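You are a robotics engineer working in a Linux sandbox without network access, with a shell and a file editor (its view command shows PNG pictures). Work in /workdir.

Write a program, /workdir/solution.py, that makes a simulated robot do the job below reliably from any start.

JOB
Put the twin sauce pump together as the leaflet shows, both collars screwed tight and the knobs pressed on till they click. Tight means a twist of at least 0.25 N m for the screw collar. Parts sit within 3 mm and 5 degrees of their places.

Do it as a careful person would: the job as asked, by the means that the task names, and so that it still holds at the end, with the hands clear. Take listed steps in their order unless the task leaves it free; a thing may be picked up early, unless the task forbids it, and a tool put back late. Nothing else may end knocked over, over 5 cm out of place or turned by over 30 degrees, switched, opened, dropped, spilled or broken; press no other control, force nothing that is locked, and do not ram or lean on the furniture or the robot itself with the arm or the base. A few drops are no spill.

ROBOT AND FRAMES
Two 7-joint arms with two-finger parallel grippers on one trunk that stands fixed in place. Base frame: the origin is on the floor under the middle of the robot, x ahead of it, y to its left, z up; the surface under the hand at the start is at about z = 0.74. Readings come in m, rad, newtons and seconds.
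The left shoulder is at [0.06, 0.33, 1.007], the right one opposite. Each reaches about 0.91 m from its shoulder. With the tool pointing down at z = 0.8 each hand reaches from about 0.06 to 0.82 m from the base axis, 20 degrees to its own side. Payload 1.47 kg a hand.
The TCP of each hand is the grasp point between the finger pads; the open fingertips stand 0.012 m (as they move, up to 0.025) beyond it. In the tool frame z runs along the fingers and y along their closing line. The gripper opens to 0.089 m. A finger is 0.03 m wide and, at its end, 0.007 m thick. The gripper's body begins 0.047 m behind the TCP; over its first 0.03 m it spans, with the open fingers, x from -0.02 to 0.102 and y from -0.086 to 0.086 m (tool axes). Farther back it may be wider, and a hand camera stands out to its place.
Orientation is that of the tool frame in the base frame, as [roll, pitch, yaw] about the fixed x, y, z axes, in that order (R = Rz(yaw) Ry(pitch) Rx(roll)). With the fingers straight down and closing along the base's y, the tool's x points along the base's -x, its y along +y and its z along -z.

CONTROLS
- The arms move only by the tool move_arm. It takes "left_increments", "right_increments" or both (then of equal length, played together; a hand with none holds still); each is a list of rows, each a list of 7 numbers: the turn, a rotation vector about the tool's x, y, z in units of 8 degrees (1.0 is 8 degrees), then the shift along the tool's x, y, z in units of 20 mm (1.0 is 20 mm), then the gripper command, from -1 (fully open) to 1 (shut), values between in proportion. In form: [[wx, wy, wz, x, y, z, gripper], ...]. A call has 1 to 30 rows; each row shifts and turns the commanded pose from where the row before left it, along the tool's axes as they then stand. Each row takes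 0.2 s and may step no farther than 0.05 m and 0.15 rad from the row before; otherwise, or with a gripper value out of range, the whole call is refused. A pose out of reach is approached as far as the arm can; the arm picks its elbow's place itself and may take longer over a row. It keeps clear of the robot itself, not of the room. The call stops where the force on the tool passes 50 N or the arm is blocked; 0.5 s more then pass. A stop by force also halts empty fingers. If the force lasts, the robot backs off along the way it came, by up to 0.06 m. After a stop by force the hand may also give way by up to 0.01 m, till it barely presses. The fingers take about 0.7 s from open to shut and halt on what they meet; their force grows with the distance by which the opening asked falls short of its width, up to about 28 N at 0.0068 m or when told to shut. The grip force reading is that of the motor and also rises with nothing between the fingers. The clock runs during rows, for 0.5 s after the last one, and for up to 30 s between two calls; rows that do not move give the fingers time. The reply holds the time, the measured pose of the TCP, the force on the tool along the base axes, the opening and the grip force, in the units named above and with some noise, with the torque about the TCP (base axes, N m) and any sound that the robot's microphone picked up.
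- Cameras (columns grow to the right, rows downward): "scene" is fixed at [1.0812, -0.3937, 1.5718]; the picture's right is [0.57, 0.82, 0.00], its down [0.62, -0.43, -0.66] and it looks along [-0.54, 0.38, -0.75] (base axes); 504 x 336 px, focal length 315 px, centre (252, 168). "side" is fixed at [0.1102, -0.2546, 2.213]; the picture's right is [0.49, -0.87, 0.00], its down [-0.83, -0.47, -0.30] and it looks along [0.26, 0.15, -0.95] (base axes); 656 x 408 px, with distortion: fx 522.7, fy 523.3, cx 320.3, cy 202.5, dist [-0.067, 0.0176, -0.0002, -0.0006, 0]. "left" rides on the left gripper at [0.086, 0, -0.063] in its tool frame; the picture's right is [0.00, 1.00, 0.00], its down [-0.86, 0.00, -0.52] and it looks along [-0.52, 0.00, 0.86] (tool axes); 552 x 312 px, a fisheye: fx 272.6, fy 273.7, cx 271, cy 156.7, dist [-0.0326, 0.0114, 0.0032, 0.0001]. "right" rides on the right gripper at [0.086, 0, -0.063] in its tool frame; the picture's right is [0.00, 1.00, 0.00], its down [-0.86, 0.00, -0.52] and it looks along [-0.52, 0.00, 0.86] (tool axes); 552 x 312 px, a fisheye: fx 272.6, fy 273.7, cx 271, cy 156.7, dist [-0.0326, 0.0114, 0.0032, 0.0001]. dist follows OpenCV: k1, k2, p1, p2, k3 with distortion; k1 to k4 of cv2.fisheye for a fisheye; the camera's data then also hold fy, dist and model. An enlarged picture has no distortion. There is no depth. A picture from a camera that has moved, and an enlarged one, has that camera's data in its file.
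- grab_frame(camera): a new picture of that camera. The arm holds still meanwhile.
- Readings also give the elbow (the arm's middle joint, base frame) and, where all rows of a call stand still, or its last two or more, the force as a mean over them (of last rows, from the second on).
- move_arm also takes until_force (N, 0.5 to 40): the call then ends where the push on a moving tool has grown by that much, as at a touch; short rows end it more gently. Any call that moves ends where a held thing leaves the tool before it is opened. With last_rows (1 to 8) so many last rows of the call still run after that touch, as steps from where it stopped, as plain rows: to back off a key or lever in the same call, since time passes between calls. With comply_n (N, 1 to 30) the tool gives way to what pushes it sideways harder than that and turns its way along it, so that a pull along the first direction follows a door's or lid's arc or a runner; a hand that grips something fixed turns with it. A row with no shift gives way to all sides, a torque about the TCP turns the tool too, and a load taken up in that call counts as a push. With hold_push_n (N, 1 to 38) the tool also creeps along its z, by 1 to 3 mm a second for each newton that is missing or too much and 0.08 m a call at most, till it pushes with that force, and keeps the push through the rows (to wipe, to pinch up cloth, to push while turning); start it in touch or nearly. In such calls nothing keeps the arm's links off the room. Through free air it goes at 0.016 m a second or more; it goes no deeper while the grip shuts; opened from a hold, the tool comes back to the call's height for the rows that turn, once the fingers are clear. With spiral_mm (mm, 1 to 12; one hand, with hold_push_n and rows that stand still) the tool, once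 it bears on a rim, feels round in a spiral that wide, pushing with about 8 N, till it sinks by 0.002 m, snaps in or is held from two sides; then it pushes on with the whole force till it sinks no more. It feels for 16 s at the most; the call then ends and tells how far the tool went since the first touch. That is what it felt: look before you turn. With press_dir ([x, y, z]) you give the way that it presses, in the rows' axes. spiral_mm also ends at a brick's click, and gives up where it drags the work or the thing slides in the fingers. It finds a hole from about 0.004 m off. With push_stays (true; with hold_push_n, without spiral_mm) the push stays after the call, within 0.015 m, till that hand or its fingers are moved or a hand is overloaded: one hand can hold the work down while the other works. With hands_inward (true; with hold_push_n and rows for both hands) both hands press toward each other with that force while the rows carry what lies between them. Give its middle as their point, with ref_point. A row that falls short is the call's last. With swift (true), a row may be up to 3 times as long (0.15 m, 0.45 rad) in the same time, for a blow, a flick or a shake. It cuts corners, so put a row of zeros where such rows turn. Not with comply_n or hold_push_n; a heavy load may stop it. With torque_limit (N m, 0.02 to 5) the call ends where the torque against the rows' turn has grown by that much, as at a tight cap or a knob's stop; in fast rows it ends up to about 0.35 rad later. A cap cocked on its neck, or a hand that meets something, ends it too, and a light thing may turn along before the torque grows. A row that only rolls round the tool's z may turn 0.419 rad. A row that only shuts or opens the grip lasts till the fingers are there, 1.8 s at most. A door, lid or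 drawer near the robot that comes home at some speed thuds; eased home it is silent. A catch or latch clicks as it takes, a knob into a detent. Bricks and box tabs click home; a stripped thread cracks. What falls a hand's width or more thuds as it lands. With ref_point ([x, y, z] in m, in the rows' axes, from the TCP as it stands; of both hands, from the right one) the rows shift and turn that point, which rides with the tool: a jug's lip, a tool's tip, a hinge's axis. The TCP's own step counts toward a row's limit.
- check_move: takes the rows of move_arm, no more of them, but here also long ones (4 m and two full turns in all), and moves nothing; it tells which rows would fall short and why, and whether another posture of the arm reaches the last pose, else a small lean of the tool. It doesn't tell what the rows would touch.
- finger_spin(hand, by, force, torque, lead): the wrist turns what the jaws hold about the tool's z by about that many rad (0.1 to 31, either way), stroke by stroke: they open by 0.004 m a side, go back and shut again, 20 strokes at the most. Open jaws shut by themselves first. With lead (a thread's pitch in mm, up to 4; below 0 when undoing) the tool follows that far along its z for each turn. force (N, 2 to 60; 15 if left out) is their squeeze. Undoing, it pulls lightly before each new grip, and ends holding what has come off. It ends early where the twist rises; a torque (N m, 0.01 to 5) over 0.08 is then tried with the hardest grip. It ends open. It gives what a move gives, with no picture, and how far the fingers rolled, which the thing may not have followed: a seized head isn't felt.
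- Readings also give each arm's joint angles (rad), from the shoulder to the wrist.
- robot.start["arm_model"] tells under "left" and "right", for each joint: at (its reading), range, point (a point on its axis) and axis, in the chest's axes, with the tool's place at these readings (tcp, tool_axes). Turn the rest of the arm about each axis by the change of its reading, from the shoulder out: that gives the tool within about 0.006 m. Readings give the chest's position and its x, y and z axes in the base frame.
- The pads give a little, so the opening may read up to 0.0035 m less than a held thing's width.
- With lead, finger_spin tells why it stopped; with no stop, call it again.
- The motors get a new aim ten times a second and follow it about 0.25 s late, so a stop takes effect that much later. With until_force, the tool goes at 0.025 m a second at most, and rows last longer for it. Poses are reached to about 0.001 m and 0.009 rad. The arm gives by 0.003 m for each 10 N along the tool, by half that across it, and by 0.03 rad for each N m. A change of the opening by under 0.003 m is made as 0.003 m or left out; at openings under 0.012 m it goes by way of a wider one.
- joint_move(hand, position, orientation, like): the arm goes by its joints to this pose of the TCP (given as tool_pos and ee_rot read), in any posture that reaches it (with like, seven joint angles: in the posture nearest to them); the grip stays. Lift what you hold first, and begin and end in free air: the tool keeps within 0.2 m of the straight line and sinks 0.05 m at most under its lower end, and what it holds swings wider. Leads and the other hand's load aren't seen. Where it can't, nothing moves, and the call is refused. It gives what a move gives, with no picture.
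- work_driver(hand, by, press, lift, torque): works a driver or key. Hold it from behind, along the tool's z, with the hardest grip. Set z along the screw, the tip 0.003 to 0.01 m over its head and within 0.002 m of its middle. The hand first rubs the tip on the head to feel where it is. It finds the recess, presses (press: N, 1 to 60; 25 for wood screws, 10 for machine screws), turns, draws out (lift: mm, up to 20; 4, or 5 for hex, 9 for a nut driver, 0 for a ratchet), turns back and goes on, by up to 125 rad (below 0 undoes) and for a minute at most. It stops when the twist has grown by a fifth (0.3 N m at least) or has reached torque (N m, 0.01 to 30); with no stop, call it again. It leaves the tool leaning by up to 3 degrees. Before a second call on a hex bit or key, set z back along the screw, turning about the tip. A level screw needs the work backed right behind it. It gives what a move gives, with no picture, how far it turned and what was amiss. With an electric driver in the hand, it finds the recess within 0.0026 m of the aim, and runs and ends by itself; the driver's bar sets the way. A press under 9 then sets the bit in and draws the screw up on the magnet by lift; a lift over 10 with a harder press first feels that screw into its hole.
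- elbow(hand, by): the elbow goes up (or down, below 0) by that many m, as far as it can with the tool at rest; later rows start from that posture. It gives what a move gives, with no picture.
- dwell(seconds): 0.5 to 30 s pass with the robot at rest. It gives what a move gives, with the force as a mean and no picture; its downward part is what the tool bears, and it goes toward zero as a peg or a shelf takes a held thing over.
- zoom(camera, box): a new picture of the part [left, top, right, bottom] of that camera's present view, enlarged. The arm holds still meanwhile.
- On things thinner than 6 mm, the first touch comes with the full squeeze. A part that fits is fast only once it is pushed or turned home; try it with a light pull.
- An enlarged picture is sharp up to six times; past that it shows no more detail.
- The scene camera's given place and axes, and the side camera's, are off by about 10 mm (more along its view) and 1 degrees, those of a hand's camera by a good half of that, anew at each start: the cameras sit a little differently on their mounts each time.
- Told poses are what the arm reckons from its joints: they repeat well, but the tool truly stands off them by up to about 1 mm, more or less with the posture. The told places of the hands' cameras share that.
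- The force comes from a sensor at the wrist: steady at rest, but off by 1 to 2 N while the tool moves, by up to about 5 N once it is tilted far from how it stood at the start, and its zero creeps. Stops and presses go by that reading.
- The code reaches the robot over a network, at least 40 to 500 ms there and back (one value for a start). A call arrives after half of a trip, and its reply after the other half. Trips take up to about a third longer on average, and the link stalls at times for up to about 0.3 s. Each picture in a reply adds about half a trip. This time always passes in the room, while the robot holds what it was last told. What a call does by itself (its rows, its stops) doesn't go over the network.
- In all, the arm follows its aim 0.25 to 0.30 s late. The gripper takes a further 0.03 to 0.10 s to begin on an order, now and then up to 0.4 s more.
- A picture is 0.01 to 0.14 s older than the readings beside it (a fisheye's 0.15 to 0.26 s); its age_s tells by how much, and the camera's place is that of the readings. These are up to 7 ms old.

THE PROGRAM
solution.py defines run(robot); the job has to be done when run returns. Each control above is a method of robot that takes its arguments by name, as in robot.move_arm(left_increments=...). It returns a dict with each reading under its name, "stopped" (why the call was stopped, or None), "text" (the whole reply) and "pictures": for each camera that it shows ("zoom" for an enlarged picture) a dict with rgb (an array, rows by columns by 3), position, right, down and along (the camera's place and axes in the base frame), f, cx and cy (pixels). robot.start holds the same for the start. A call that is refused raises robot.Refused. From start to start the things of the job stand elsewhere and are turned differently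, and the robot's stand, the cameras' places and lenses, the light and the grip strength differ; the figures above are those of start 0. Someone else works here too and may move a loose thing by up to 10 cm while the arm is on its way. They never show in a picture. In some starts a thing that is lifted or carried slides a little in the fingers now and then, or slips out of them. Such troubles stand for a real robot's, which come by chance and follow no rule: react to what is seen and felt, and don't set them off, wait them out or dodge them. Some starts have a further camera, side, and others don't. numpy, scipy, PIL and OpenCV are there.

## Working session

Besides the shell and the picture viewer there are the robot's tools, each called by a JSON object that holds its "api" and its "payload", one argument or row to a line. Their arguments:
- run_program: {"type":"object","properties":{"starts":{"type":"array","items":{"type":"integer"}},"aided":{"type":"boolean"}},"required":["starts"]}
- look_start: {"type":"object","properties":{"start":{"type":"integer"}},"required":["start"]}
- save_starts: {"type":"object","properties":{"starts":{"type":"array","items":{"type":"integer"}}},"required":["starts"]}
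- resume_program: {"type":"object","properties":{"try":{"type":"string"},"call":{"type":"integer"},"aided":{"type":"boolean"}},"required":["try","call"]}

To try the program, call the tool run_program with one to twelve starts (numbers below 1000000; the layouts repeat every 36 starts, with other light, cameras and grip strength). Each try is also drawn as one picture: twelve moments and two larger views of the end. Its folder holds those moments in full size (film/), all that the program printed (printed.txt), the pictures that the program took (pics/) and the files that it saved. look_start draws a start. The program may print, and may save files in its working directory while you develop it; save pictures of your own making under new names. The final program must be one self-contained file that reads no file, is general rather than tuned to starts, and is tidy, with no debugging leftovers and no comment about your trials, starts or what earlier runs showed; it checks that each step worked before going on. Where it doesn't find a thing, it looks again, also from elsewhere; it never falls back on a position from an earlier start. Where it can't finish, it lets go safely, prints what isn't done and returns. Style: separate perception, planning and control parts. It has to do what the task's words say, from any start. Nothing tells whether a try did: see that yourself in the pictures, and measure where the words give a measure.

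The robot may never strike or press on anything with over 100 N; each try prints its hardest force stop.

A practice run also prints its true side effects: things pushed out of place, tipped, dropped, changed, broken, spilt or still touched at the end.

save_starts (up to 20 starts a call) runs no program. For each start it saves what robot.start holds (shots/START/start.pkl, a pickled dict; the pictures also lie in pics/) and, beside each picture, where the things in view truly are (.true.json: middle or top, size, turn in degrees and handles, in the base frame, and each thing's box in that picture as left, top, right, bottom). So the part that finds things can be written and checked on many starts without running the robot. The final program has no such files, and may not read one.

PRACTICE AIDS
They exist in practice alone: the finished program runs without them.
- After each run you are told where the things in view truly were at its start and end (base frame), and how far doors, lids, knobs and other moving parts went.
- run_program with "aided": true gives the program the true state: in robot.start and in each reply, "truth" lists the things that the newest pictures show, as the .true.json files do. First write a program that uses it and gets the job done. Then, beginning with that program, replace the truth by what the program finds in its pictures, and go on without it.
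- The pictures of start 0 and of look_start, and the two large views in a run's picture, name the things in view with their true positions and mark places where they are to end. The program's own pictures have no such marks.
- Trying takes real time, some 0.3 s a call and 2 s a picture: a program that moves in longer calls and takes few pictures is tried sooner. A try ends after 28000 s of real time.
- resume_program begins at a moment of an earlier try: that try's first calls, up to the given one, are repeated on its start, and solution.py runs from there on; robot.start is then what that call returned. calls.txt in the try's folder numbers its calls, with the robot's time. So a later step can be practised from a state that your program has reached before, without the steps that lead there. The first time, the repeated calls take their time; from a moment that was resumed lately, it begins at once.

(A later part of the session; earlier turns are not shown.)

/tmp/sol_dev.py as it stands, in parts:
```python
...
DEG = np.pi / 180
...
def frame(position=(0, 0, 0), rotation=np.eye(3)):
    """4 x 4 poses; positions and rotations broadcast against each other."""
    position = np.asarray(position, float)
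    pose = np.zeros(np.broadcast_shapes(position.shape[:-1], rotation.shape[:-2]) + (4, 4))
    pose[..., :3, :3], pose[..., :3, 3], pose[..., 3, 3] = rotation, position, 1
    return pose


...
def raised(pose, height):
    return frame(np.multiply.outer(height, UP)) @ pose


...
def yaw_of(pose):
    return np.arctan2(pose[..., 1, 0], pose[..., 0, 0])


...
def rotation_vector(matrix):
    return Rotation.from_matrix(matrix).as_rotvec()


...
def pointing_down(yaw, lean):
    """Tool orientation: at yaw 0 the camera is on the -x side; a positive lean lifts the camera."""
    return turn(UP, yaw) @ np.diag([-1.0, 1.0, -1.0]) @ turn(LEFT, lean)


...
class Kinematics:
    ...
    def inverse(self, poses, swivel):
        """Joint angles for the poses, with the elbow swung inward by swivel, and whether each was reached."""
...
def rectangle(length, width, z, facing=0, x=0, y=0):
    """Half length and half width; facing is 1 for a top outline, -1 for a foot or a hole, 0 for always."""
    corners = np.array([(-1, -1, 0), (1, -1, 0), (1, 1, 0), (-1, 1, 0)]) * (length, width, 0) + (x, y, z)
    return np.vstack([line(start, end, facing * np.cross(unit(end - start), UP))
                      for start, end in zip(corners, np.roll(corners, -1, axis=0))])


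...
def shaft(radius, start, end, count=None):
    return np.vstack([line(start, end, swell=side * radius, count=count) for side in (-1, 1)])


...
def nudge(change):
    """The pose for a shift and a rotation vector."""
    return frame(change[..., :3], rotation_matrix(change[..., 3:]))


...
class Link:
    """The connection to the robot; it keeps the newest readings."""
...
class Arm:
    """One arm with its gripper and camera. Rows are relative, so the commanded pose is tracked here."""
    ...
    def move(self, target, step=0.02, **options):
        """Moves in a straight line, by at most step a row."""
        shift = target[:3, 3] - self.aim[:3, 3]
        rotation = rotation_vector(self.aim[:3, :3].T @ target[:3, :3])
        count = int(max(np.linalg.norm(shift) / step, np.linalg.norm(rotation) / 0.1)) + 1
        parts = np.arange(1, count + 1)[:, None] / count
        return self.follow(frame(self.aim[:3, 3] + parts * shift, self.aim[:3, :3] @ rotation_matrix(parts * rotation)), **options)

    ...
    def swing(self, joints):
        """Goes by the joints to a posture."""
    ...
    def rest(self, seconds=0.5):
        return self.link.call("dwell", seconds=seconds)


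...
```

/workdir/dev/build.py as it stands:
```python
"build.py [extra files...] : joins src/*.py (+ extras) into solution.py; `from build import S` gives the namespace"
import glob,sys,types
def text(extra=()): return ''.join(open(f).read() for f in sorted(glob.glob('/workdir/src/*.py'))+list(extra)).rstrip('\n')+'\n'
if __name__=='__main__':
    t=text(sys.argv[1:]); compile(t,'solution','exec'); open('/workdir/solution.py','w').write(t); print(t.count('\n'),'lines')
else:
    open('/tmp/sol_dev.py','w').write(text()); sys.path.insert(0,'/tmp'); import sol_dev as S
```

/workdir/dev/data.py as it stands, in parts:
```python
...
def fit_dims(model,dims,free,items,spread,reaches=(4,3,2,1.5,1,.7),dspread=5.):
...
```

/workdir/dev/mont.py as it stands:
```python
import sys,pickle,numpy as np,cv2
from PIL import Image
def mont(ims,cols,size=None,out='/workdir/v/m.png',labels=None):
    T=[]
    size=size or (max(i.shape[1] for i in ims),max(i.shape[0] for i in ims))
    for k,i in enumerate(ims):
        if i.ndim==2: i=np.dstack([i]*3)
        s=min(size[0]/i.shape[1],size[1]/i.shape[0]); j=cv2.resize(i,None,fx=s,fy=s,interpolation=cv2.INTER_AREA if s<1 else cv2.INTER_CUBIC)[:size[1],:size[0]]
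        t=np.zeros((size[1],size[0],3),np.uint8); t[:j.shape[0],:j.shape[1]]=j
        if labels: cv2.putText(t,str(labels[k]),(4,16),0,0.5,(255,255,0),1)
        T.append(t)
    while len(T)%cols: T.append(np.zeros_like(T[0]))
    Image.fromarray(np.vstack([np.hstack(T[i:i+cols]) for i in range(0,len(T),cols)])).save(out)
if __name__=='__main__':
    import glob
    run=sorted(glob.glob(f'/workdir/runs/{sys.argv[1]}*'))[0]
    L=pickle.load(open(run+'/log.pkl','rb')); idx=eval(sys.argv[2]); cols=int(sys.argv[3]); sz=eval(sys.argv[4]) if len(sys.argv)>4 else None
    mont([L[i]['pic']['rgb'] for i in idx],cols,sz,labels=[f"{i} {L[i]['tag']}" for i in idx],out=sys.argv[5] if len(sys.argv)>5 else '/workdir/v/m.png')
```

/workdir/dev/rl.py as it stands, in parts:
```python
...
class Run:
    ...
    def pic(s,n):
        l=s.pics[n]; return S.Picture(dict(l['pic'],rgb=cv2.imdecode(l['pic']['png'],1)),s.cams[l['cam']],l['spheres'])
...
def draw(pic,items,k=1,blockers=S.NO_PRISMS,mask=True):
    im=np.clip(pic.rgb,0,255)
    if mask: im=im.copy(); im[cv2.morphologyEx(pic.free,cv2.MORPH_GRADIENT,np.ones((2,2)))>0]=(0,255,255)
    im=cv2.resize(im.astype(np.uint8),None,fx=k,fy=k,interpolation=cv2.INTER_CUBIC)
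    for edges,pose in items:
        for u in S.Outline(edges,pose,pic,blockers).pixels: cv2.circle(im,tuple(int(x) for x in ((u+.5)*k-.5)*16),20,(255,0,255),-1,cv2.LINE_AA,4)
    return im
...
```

View /workdir/v/m.png

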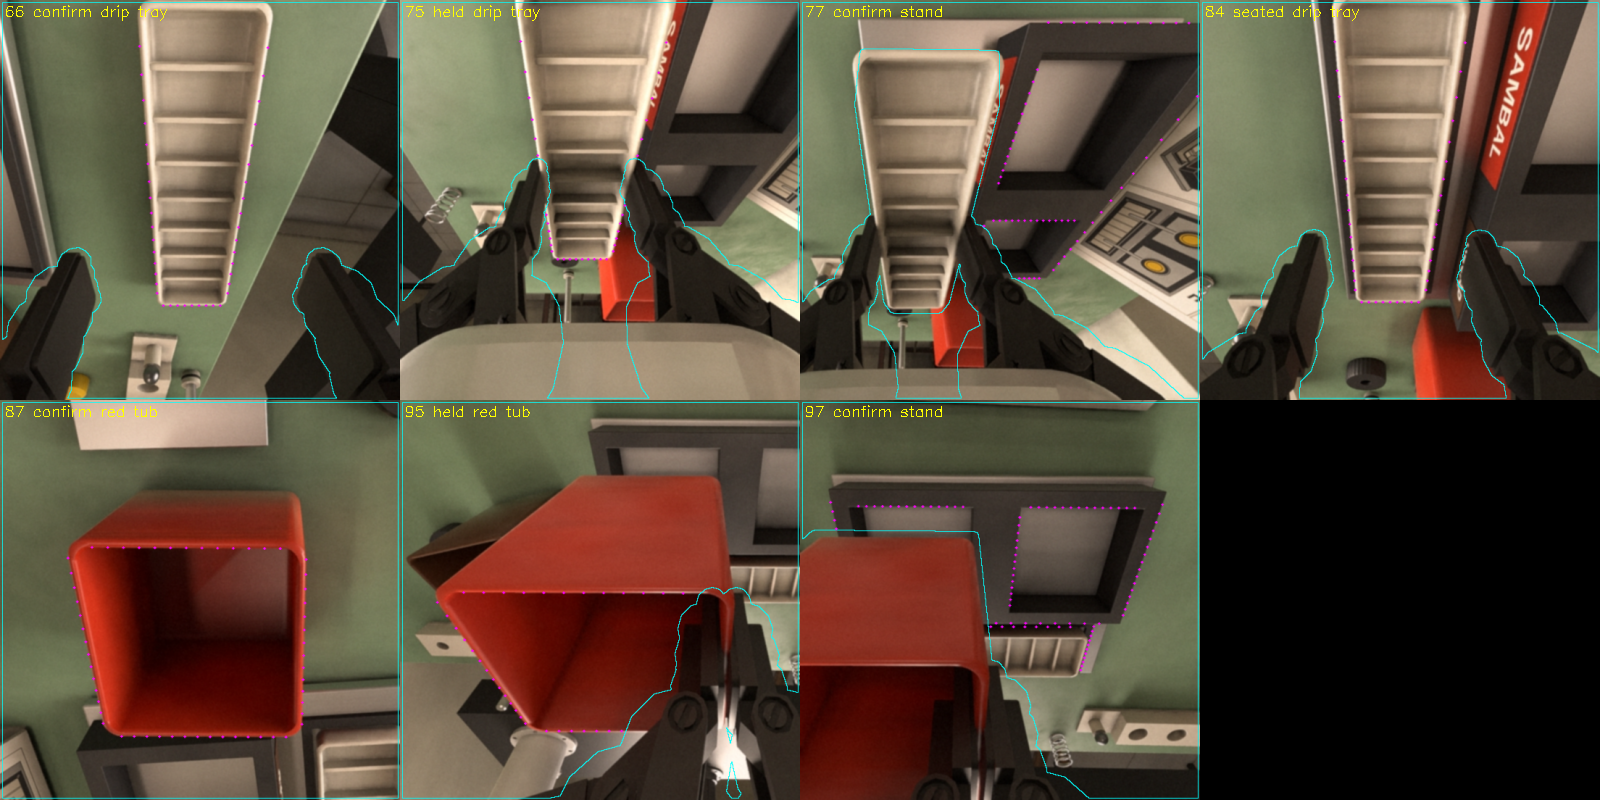

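```bash
cd /workdir/dev; python3 - <<'E'
from rl import *
R=Run('014'); t=0
from scipy.spatial.transform import Rotation as Ro
for n,c in R.calls.items():
    r=c['reply']
    if n>=62:
        print(n,c['call'],len(c['args'].get('right_increments',[])),round(r['clock']-t,1),np.round(np.array(r['right_tool_pos'])*1000,1) if 'right_tool_pos' in r else '',np.round(np.degrees(r['right_ee_rot']),2) if 'right_ee_rot' in r else '')
    t=r['clock']
print(R.calls[97]['reply'].keys())
for n in (66,75,77,95,97): print(n,[(t['name'],t['centre'],t['yaw'],t['tilt']) for t in R.calls[n]['reply']['truth'] if t['name'] in('red tub','pump stand','drip tray')])
for f in R.fits: print(f['n'],f['kind'],np.round(f['pose'][:3,3]*1000,1),np.degrees(S.yaw_of(f['pose'])).round(2))
print([round(b['reply']['clock']-a['reply']['clock'],1) for a,b in zip(list(R.calls.values()),list(R.calls.values())[1:62])])
E
```

```text
Traceback (most recent call last):
  File "<stdin>", line 8, in <module>
KeyError: 'clock'
```

```bash
cd /workdir/dev; python3 - <<'E'
from rl import *
R=Run('014'); t=0
T=[float(l.split()[1]) for l in open(R.dir+'/calls.txt') if l[0].isdigit()]
for n,c in R.calls.items():
    r=c['reply']
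    if n>=62:
        print(n,c['call'],len(c['args'].get('right_increments',[])),round(T[n-1]-T[n-2],1),np.round(np.array(r['right_tool_pos'])*1000,1) if 'right_tool_pos' in r else '',np.round(np.degrees(r['right_ee_rot']),2) if 'right_ee_rot' in r else '')
print(R.calls[97]['reply'].keys())
for n in (66,75,77,95,97): print(n,[(t['name'],t['centre'],t['yaw'],t['tilt']) for t in R.calls[n]['reply'].get('truth',[]) if t['name'] in('red tub','pump stand','drip tray')])
for f in R.fits: print(f['n'],f['kind'],np.round(f['pose'][:3,3]*1000,1),np.degrees(S.yaw_of(f['pose'])).round(2))
print(np.diff(T[:62]).round(1).tolist())
E
```

```text
62 zoom 0 0.5  
63 joint_move 0 5.9 [ 300.  -360.  1179.8] [ 1.7979e+02 -6.0000e-02  9.0070e+01]
64 joint_move 0 35.8 [379.2  12.5 819.1] [179.91  -0.23 -81.3 ]
65 dwell 0 1.6 [379.3  12.4 819.3] [179.91  -0.23 -81.3 ]
66 zoom 0 0.5  
67 move_arm 3 2.0 [377.3  13.7 819.1] [179.91  -0.23 -81.3 ]
68 move_arm 2 2.6 [376.9  13.5 780.2] [179.91  -0.23 -81.3 ]
69 move_arm 6 2.2 [377.3  13.7 768.9] [179.91  -0.23 -81.3 ]
70 move_arm 1 2.0 [377.3  13.8 769.2] [ 1.7991e+02 -1.7000e-01 -8.1700e+01]
71 move_arm 5 2.1 [377.2  13.6 818.5] [ 1.7991e+02 -1.7000e-01 -8.1700e+01]
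72 joint_move 0 3.3 [462.9 -42.  860.5] [ 1.7997e+02 -1.1000e-01  6.0200e+00]
73 joint_move 0 2.9 [512.5  -8.5 831.3] [-180.02    0.     91.67]
74 dwell 0 1.5 [512.2  -8.5 830.8] [-179.91    0.     91.62]
75 zoom 0 0.5  
76 dwell 0 1.8 [512.2  -8.5 830.9] [-179.91    0.     91.62]
77 zoom 0 0.6  
78 move_arm 1 1.5 [511.4  -7.7 831.9] [-179.91    0.     91.67]
79 move_arm 3 2.8 [512.   -7.4 790.7] [-179.91    0.     91.62]
80 move_arm 6 2.2 [512.2  -7.4 781.4] [ 1.7997e+02 -1.1000e-01  9.1670e+01]
81 move_arm 1 1.9 [512.2  -7.4 781.4] [-1.8002e+02 -1.1000e-01  9.1620e+01]
82 move_arm 5 2.2 [511.1  -7.6 828.6] [-1.8002e+02 -1.1000e-01  9.1620e+01]
83 dwell 0 1.4 [511.1  -7.6 828.4] [-1.8002e+02 -1.1000e-01  9.1620e+01]
84 zoom 0 0.5  
85 joint_move 0 5.7 [ 549.5 -200.8  961.2] [-179.91    0.    -92.82]
86 dwell 0 1.5 [ 549.5 -200.4  961.1] [-179.91    0.    -92.59]
87 zoom 0 0.6  
88 move_arm 3 1.9 [ 550.9 -200.3  962.3] [-179.91    0.    -92.7 ]
89 move_arm 6 5.8 [ 550.6 -200.6  843.6] [-179.91    0.    -92.59]
90 move_arm 6 2.2 [ 551.1 -200.2  831.6] [-179.91    0.    -92.59]
91 move_arm 1 1.7 [ 551.  -200.2  831.7] [-179.91    0.    -92.59]
92 move_arm 11 3.4 [ 550.4 -200.5  961.8] [180.02   0.   -92.59]
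93 joint_move 0 2.9 [617.3  15.5 933.3] [179.97  -0.29   2.12]
94 dwell 0 1.7 [617.4  15.4 933.7] [179.97  -0.29   2.01]
95 zoom 0 0.5  
96 dwell 0 1.8 [617.4  15.4 933.7] [179.97  -0.29   2.01]
97 zoom 0 0.5  
98 move_arm 1 1.7 [617.4  15.4 933.7] [179.97  -0.29   2.01]
99 move_arm 3 3.2 [617.   14.8 879.1] [179.97  -0.29   2.01]
100 move_arm 15 2.2 [618.9  15.5 875.1] [-179.91   -0.69    2.01]
dict_keys(['stopped', 'text', '1.47 times; it has an f, cx and cy of its own', 'truth'])
66 [('pump stand', [0.576, -0.006, 0.762], -88.0, 0), ('drip tray', [0.377, 0.013, 0.749], -82.0, 0), ('red tub', [0.592, -0.203, 0.787], -93.0, 0)]
75 [('pump stand', [0.576, -0.006, 0.762], -88.0, 0), ('drip tray', [0.513, -0.008, 0.811], 92.0, 0), ('red tub', [0.592, -0.203, 0.787], -93.0, 0)]
77 [('pump stand', [0.576, -0.006, 0.762], -88.0, 0), ('drip tray', [0.513, -0.008, 0.811], 92.0, 0), ('red tub', [0.592, -0.203, 0.787], -93.0, 0)]
95 [('pump stand', [0.576, -0.006, 0.762], -88.0, 0), ('drip tray', [0.513, -0.008, 0.761], 92.0, 0), ('red tub', [0.617, 0.055, 0.89], 2.0, 0)]
97 [('pump stand', [0.576, -0.006, 0.762], -88.0, 0), ('drip tray', [0.513, -0.008, 0.761], 92.0, 0), ('red tub', [0.617, 0.055, 0.89], 2.0, 0)]
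66 drip tray [376.9  13.6 739.3] 98.43
75 drip tray [512.1  -8.6 800.6] -88.4
77 stand [575.3  -5.5 739.3] -88.15
84 drip tray [512.   -7.4 751. ] -88.43
87 red tub [ 591.2 -202.5  739.3] 87.25
95 red tub [616.8  56.3 841.5] -178.15
97 stand [575.8  -5.6 739.3] -88.12
[5.5, 1.6, 0.5, 4.8, 1.5, 0.5, 2.9, 1.4, 0.5, 3.1, 1.5, 0.6, 3.5, 1.4, 0.5, 3.1, 1.5, 0.7, 6.9, 1.6, 0.5, 6.9, 1.6, 0.6, 3.2, 1.5, 0.6, 2.9, 1.4, 0.6, 5.0, 4.0, 1.6, 0.5, 5.2, 1.5, 0.6, 2.9, 1.6, 0.5, 3.0, 1.5, 0.5, 3.4, 1.7, 0.5, 3.1, 1.6, 0.5, 6.9, 1.5, 0.6, 6.9, 1.5, 0.6, 3.1, 1.6, 0.5, 2.8, 1.6, 0.5]
```

```bash
cd /workdir/dev; cat > x1.py <<'E'


def run(robot):
    link=Link(robot); a=Arm(link,'right'); out=open('dev.txt','w')
    def rep(tag): 
        p=a.pose; print(tag,np.round((p-a.aim)[:3,3]*1000,1),np.round(rotation_vector(p[:3,:3]@a.aim[:3,:3].T)*1000).astype(int),file=out)
    def acc(tag,moves,**k):
        L=[]
        for m in moves:
            a.move(m(a.aim),**k); p=a.pose; L.append(' '.join(f'{x:.1f}' for x in (p-a.aim)[:3,3]*1000)+'/'+' '.join(f'{x:.0f}' for x in rotation_vector(p[:3,:3]@a.aim[:3,:3].T)*1000))
        print(tag,' | '.join(L),file=out)
    for pos,yaw,lean in (((.617,.015,.99),2,0),((.45,-.2,.97),-100,0),((.7,-.05,.99),200,25)):
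        q,ok=a.kinematics.inverse(frame(pos,pointing_down(yaw*DEG,lean*DEG))[None],0.); a.swing(q[0]); rep('swing')
        a.rest(1.); rep('rest')
        acc('zero',[lambda p:p])
        acc('down20',[lambda p:raised(p,-.02)]*2,until_force=5)
        acc('down2',[lambda p:raised(p,-.002)]*5)
        acc('x.3',[lambda p:frame((.0003,0,0))@p]*5)
        acc('y.3down',[lambda p:frame((0,.0003,-.001))@p]*4)
        acc('rot2mrad',[lambda p:p@nudge(np.array([0,0,0,0,.002,0]))]*4+[lambda p:p@nudge(np.array([0,0,0,.002,0,0]))]*4)
        acc('up',[lambda p:raised(p,.05)])
E
python3 build.py x1.py
```

```text
1436 lines
```

{"api": "run_program", "payload": {
  "starts": [0],
  "aided": true
}}

```text
start 0: the program ran to its end; ended at 117 s after 84 calls; force stops 0; side effects: none; picture: runs/015_start0/film.png
truly, at the start (base frame, m): pump stand middle [0.576, -0.006, 0.762], turned -88.0 degrees; drip tray middle [0.377, 0.013, 0.749], turned -82.0 degrees; red tub middle [0.592, -0.203, 0.787], turned -93.0 degrees; spout lid middle [0.652, 0.417, 0.756], turned -174.0 degrees; pump barrel middle [0.507, 0.419, 0.794], turned 127.0 degrees; valve ball middle [0.385, 0.211, 0.768], turned -90.0 degrees; spring middle [0.379, 0.467, 0.758], turned -167.0 degrees; plunger middle [0.335, 0.274, 0.777], turned 161.0 degrees; brown tub middle [0.558, 0.19, 0.787], turned -74.0 degrees; spout lid middle [0.638, -0.31, 0.756], turned 89.0 degrees; pump barrel middle [0.753, -0.405, 0.794], turned -5.0 degrees; valve ball middle [0.385, -0.166, 0.768], turned -90.0 degrees; spring middle [0.344, -0.126, 0.758], turned -46.0 degrees; plunger middle [0.503, -0.386, 0.777], turned 109.0 degrees; screw collar middle [0.539, 0.287, 0.748], turned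 -9.0 degrees; push knob middle [0.471, 0.308, 0.749], turned 17.0 degrees
truly, at the end (base frame, m): pump stand middle [0.576, -0.006, 0.762], turned -88.0 degrees; drip tray middle [0.377, 0.013, 0.749], turned -82.0 degrees; red tub middle [0.592, -0.203, 0.787], turned -93.0 degrees; spout lid middle [0.652, 0.417, 0.756], turned -174.0 degrees; pump barrel middle [0.507, 0.419, 0.794], turned 127.0 degrees; valve ball middle [0.385, 0.211, 0.768], turned -90.0 degrees; spring middle [0.379, 0.467, 0.758], turned -167.0 degrees; plunger middle [0.335, 0.274, 0.777], turned 161.0 degrees; brown tub middle [0.558, 0.19, 0.787], turned -74.0 degrees; spout lid middle [0.638, -0.31, 0.756], turned 89.0 degrees; pump barrel middle [0.753, -0.405, 0.794], turned -5.0 degrees; valve ball middle [0.385, -0.166, 0.768], turned -90.0 degrees; spring middle [0.344, -0.126, 0.758], turned -46.0 degrees; plunger middle [0.503, -0.386, 0.777], turned 109.0 degrees; screw collar middle [0.539, 0.287, 0.748], turned -9.0 degrees; push knob middle [0.471, 0.308, 0.749], turned 17.0 degrees
```

```bash
cd /workdir; cat runs/015_start0/dev.txt
```

```text
swing [-0.1  0.   0. ] [-2  0  6]
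rest [-0.2 -0.1  0. ] [-2 -2  4]
zero -0.1 -0.1 0.1/-2 -2 4
down20 -0.1 -0.1 0.0/-2 -2 4 | -0.2 -0.3 0.2/-2 -2 4
down2 -0.3 -0.4 0.0/-2 -2 4 | -0.2 -0.2 -0.1/-2 -2 4 | -0.2 -0.3 0.1/-2 -2 4 | -0.1 -0.2 0.3/-2 -2 4 | -0.1 -0.2 0.1/-2 -2 4
x.3 -0.4 -0.1 0.2/-2 -2 4 | 0.4 -0.2 -0.1/-2 -2 4 | 0.2 0.0 0.0/-2 -2 4 | -0.0 0.0 0.0/-2 -2 4 | -0.3 -0.1 0.0/-2 -2 4
y.3down -0.2 -0.2 0.3/-2 -2 4 | 0.2 0.5 0.0/-2 -2 4 | 0.3 0.0 0.1/-2 -2 4 | 0.1 -0.5 0.2/-2 -2 4
rot2mrad 0.1 -0.5 0.2/-1 -4 4 | 0.1 -0.5 0.1/-1 -6 4 | -0.7 0.1 0.0/4 -1 4 | -0.7 0.1 0.1/4 -3 4 | -0.7 0.1 0.0/6 -3 4 | -0.7 0.2 -0.2/0 3 4 | -0.6 0.2 0.1/2 3 4 | -0.7 0.2 0.0/4 3 4
up -0.3 0.0 -0.4/4 3 4
swing [-0.1 -0.1  0.2] [ 1 -5 -3]
rest [-0.2 -0.1 -0.2] [-1 -6 -2]
zero -0.2 -0.1 -0.2/-1 -6 -2
down20 0.1 0.2 0.2/-1 -4 -2 | -0.2 -0.0 -0.0/-2 -1 -1
down2 -0.5 -0.0 -0.1/-0 -2 -1 | -0.3 -0.1 -0.1/-0 -2 -1 | -0.3 -0.1 -0.3/-0 -2 -1 | -0.3 -0.0 -0.3/-0 -2 -1 | -0.3 -0.0 -0.3/-0 -2 -1
x.3 -0.5 -0.0 -0.1/-0 -2 -1 | -0.1 0.1 0.1/-0 -2 -1 | -0.5 0.1 0.1/-0 -2 -1 | -0.2 0.3 0.2/-0 -2 -1 | -0.6 0.3 0.1/-0 -2 -1
y.3down -0.3 0.1 -0.3/-0 -2 -1 | -0.3 -0.3 -0.0/-0 -2 -1 | 0.4 0.3 -0.2/-0 -2 -1 | -0.6 0.7 -0.2/-0 -2 -1
rot2mrad -0.4 0.6 -0.1/-2 -1 -1 | -0.4 0.6 -0.1/-4 -1 -1 | -0.4 0.6 -0.1/-6 -1 -1 | 0.4 0.4 0.3/-1 1 1 | -0.2 0.2 0.2/-3 -2 -0 | -0.2 0.2 0.1/-4 -4 -0 | -0.1 0.2 0.2/2 2 -0 | -0.1 0.1 0.1/2 0 -0
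up -0.1 0.2 0.3/2 -2 -0
swing [0.3 0.2 0.2] [ 2  4 -2]
rest [-0.2  0.  -0. ] [ 2  4 -1]
zero -0.2 0.1 -0.0/2 4 -1
down20 -0.1 0.3 -0.5/2 4 -1 | -0.4 0.0 -0.3/2 4 -1
down2 -0.5 0.3 -0.3/3 2 -1 | 0.5 0.1 -0.1/2 4 -1 | 1.0 -0.1 -0.2/2 4 -1 | 0.6 -0.1 -0.5/2 4 -1 | 0.6 0.2 -0.5/2 4 -1
x.3 0.3 0.2 -0.2/2 4 -1 | -0.0 0.3 -0.3/2 4 -1 | -0.3 0.2 -0.2/2 4 -1 | 0.8 0.0 0.2/3 2 -1 | 0.4 0.0 0.2/2 4 -1
y.3down 0.2 0.0 0.4/2 4 -1 | 0.4 -0.2 0.2/2 4 -1 | 1.0 0.3 0.1/2 4 -1 | -0.0 0.5 0.3/2 4 -1
rot2mrad 0.1 0.5 0.4/1 6 -1 | 0.3 0.2 0.5/-6 0 -0 | 0.3 0.3 0.3/-5 3 0 | 0.2 0.2 0.5/3 -2 1 | 0.2 0.2 0.3/-0 -1 -0 | 0.2 0.2 0.3/-2 -1 -1 | 0.2 0.2 0.3/-4 -2 -2 | 0.2 0.2 0.3/-5 -3 -3
up 1.0 0.5 0.2/0 1 -3
```

```bash
cd /workdir/dev; cat > f1.py <<'E'
from rl import *
from data import fit_dims
from sol_dev import *
R=Run('014'); F={f['n']:f for f in R.fits}
def tub(o,i,h,f): return np.vstack([rectangle(o,o,h,1),rectangle(i,i,h,-1),rectangle(f,f,0.5,-1),*(shaft(4,(x*(f-4),y*(f-4),10),(x*(o-4),y*(o-4),85))for x in(-1,1) for y in (-1,1) if 0)])
D,P=fit_dims(tub,dict(o=42,i=39.1,h=94.7,f=42),['o','i','h','f'],[[F[87]['pose'],[R.pic(87)]]],[.002,.002,0,0,0,.01],(2,1.5,1,.7))
D2,P2=fit_dims(tub,dict(o=42,i=39.1,h=94.7,f=42),['o','i','f'],[[F[95]['pose'],[R.pic(95)]]],[.002,.002,.002,.003,.003,.01],(2,1.5,1,.7))
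def tray(l,w,h,li,wi,fl,fw): return np.vstack([rectangle(l,w,h,1),rectangle(li,wi,h,-1),rectangle(fl,fw,.5,-1)])
D3,P3=fit_dims(tray,dict(l=100,w=27,h=18,li=97.5,wi=24.5,fl=100,fw=27),['l','w','li','wi','fl','fw'],[[F[n]['pose'],[R.pic(n)]] for n in(66,84)]+[[F[75]['pose'],[R.pic(75),R.pic(77)]]],[.002,.002,.0005,0,0,.01],(2,1.5,1,.7))
a=draw(R.pic(95),[(tub(**D2),P2[0])],2,mask=False)[150:800,:]; b=draw(R.pic(77),[(tray(**D3),P3[2])],2,mask=False)[100:750,100:700]
mont([a,b],2,(1000,600))
E
python3 f1.py; ls ../runs/008_start0/pics | tr '\n' ' ' | sed 's/\.json//g' | cut -c1-900
```

```text
{'o': 41.84, 'i': 39.16, 'h': 94.67, 'f': 41.59} med px 0.13 65 65
{'o': 41.99, 'i': 39.0, 'f': 40.68} med px 0.13 43 43
{'l': 100.23, 'w': 26.96, 'li': 97.5, 'wi': 24.5, 'fl': 100.0, 'fw': 27.0} med px 0.12 150 152
077_scene 077_scene.png 089_zoom 089_zoom.png 092_zoom 092_zoom.png 098_zoom 098_zoom.png 103_zoom 103_zoom.png 114_zoom 114_zoom.png 116_zoom 116_zoom.png 122_zoom 122_zoom.png 127_zoom 127_zoom.png 137_zoom 137_zoom.png 140_zoom 140_zoom.png 145_zoom 145_zoom.png 150_zoom 150_zoom.png 160_zoom 160_zoom.png 162_zoom 162_zoom.png 168_zoom 168_zoom.png 172_zoom 172_zoom.png 181_zoom 181_zoom.png 184_zoom 184_zoom.png 
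```

View /workdir/v/m.png

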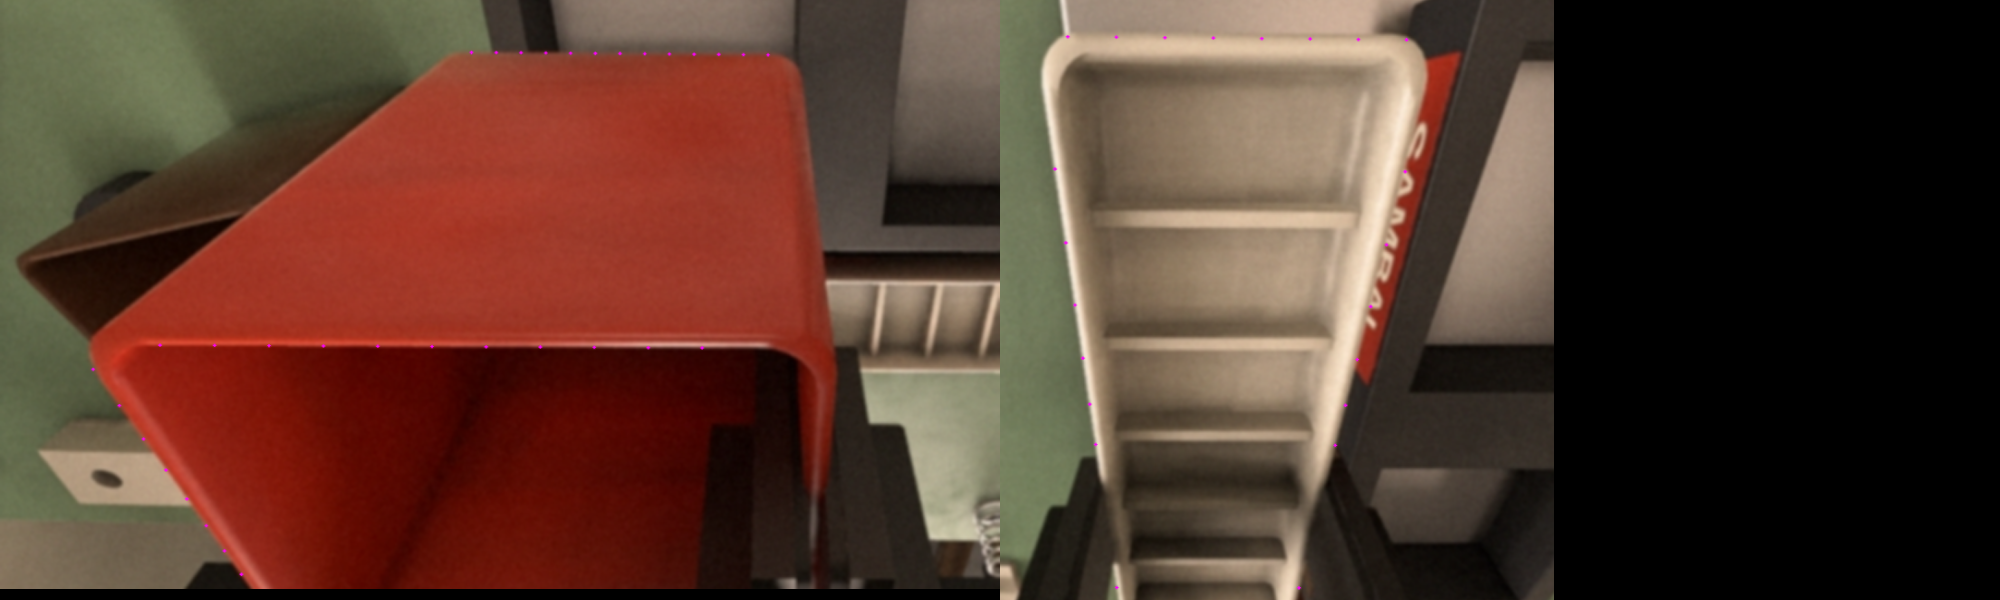

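```bash
cd /workdir/dev; python3 - <<'E'
from rl import *
ims=[cv2.imread(f'/workdir/runs/008_start0/pics/{n}_zoom.png')[...,::-1] for n in ('089','092','098','103','114','116','122','127','137','140','145','150','160','162','168')]
mont(ims,5,(380,380),labels=list(range(15)))
E
```

```text
(no output)
```

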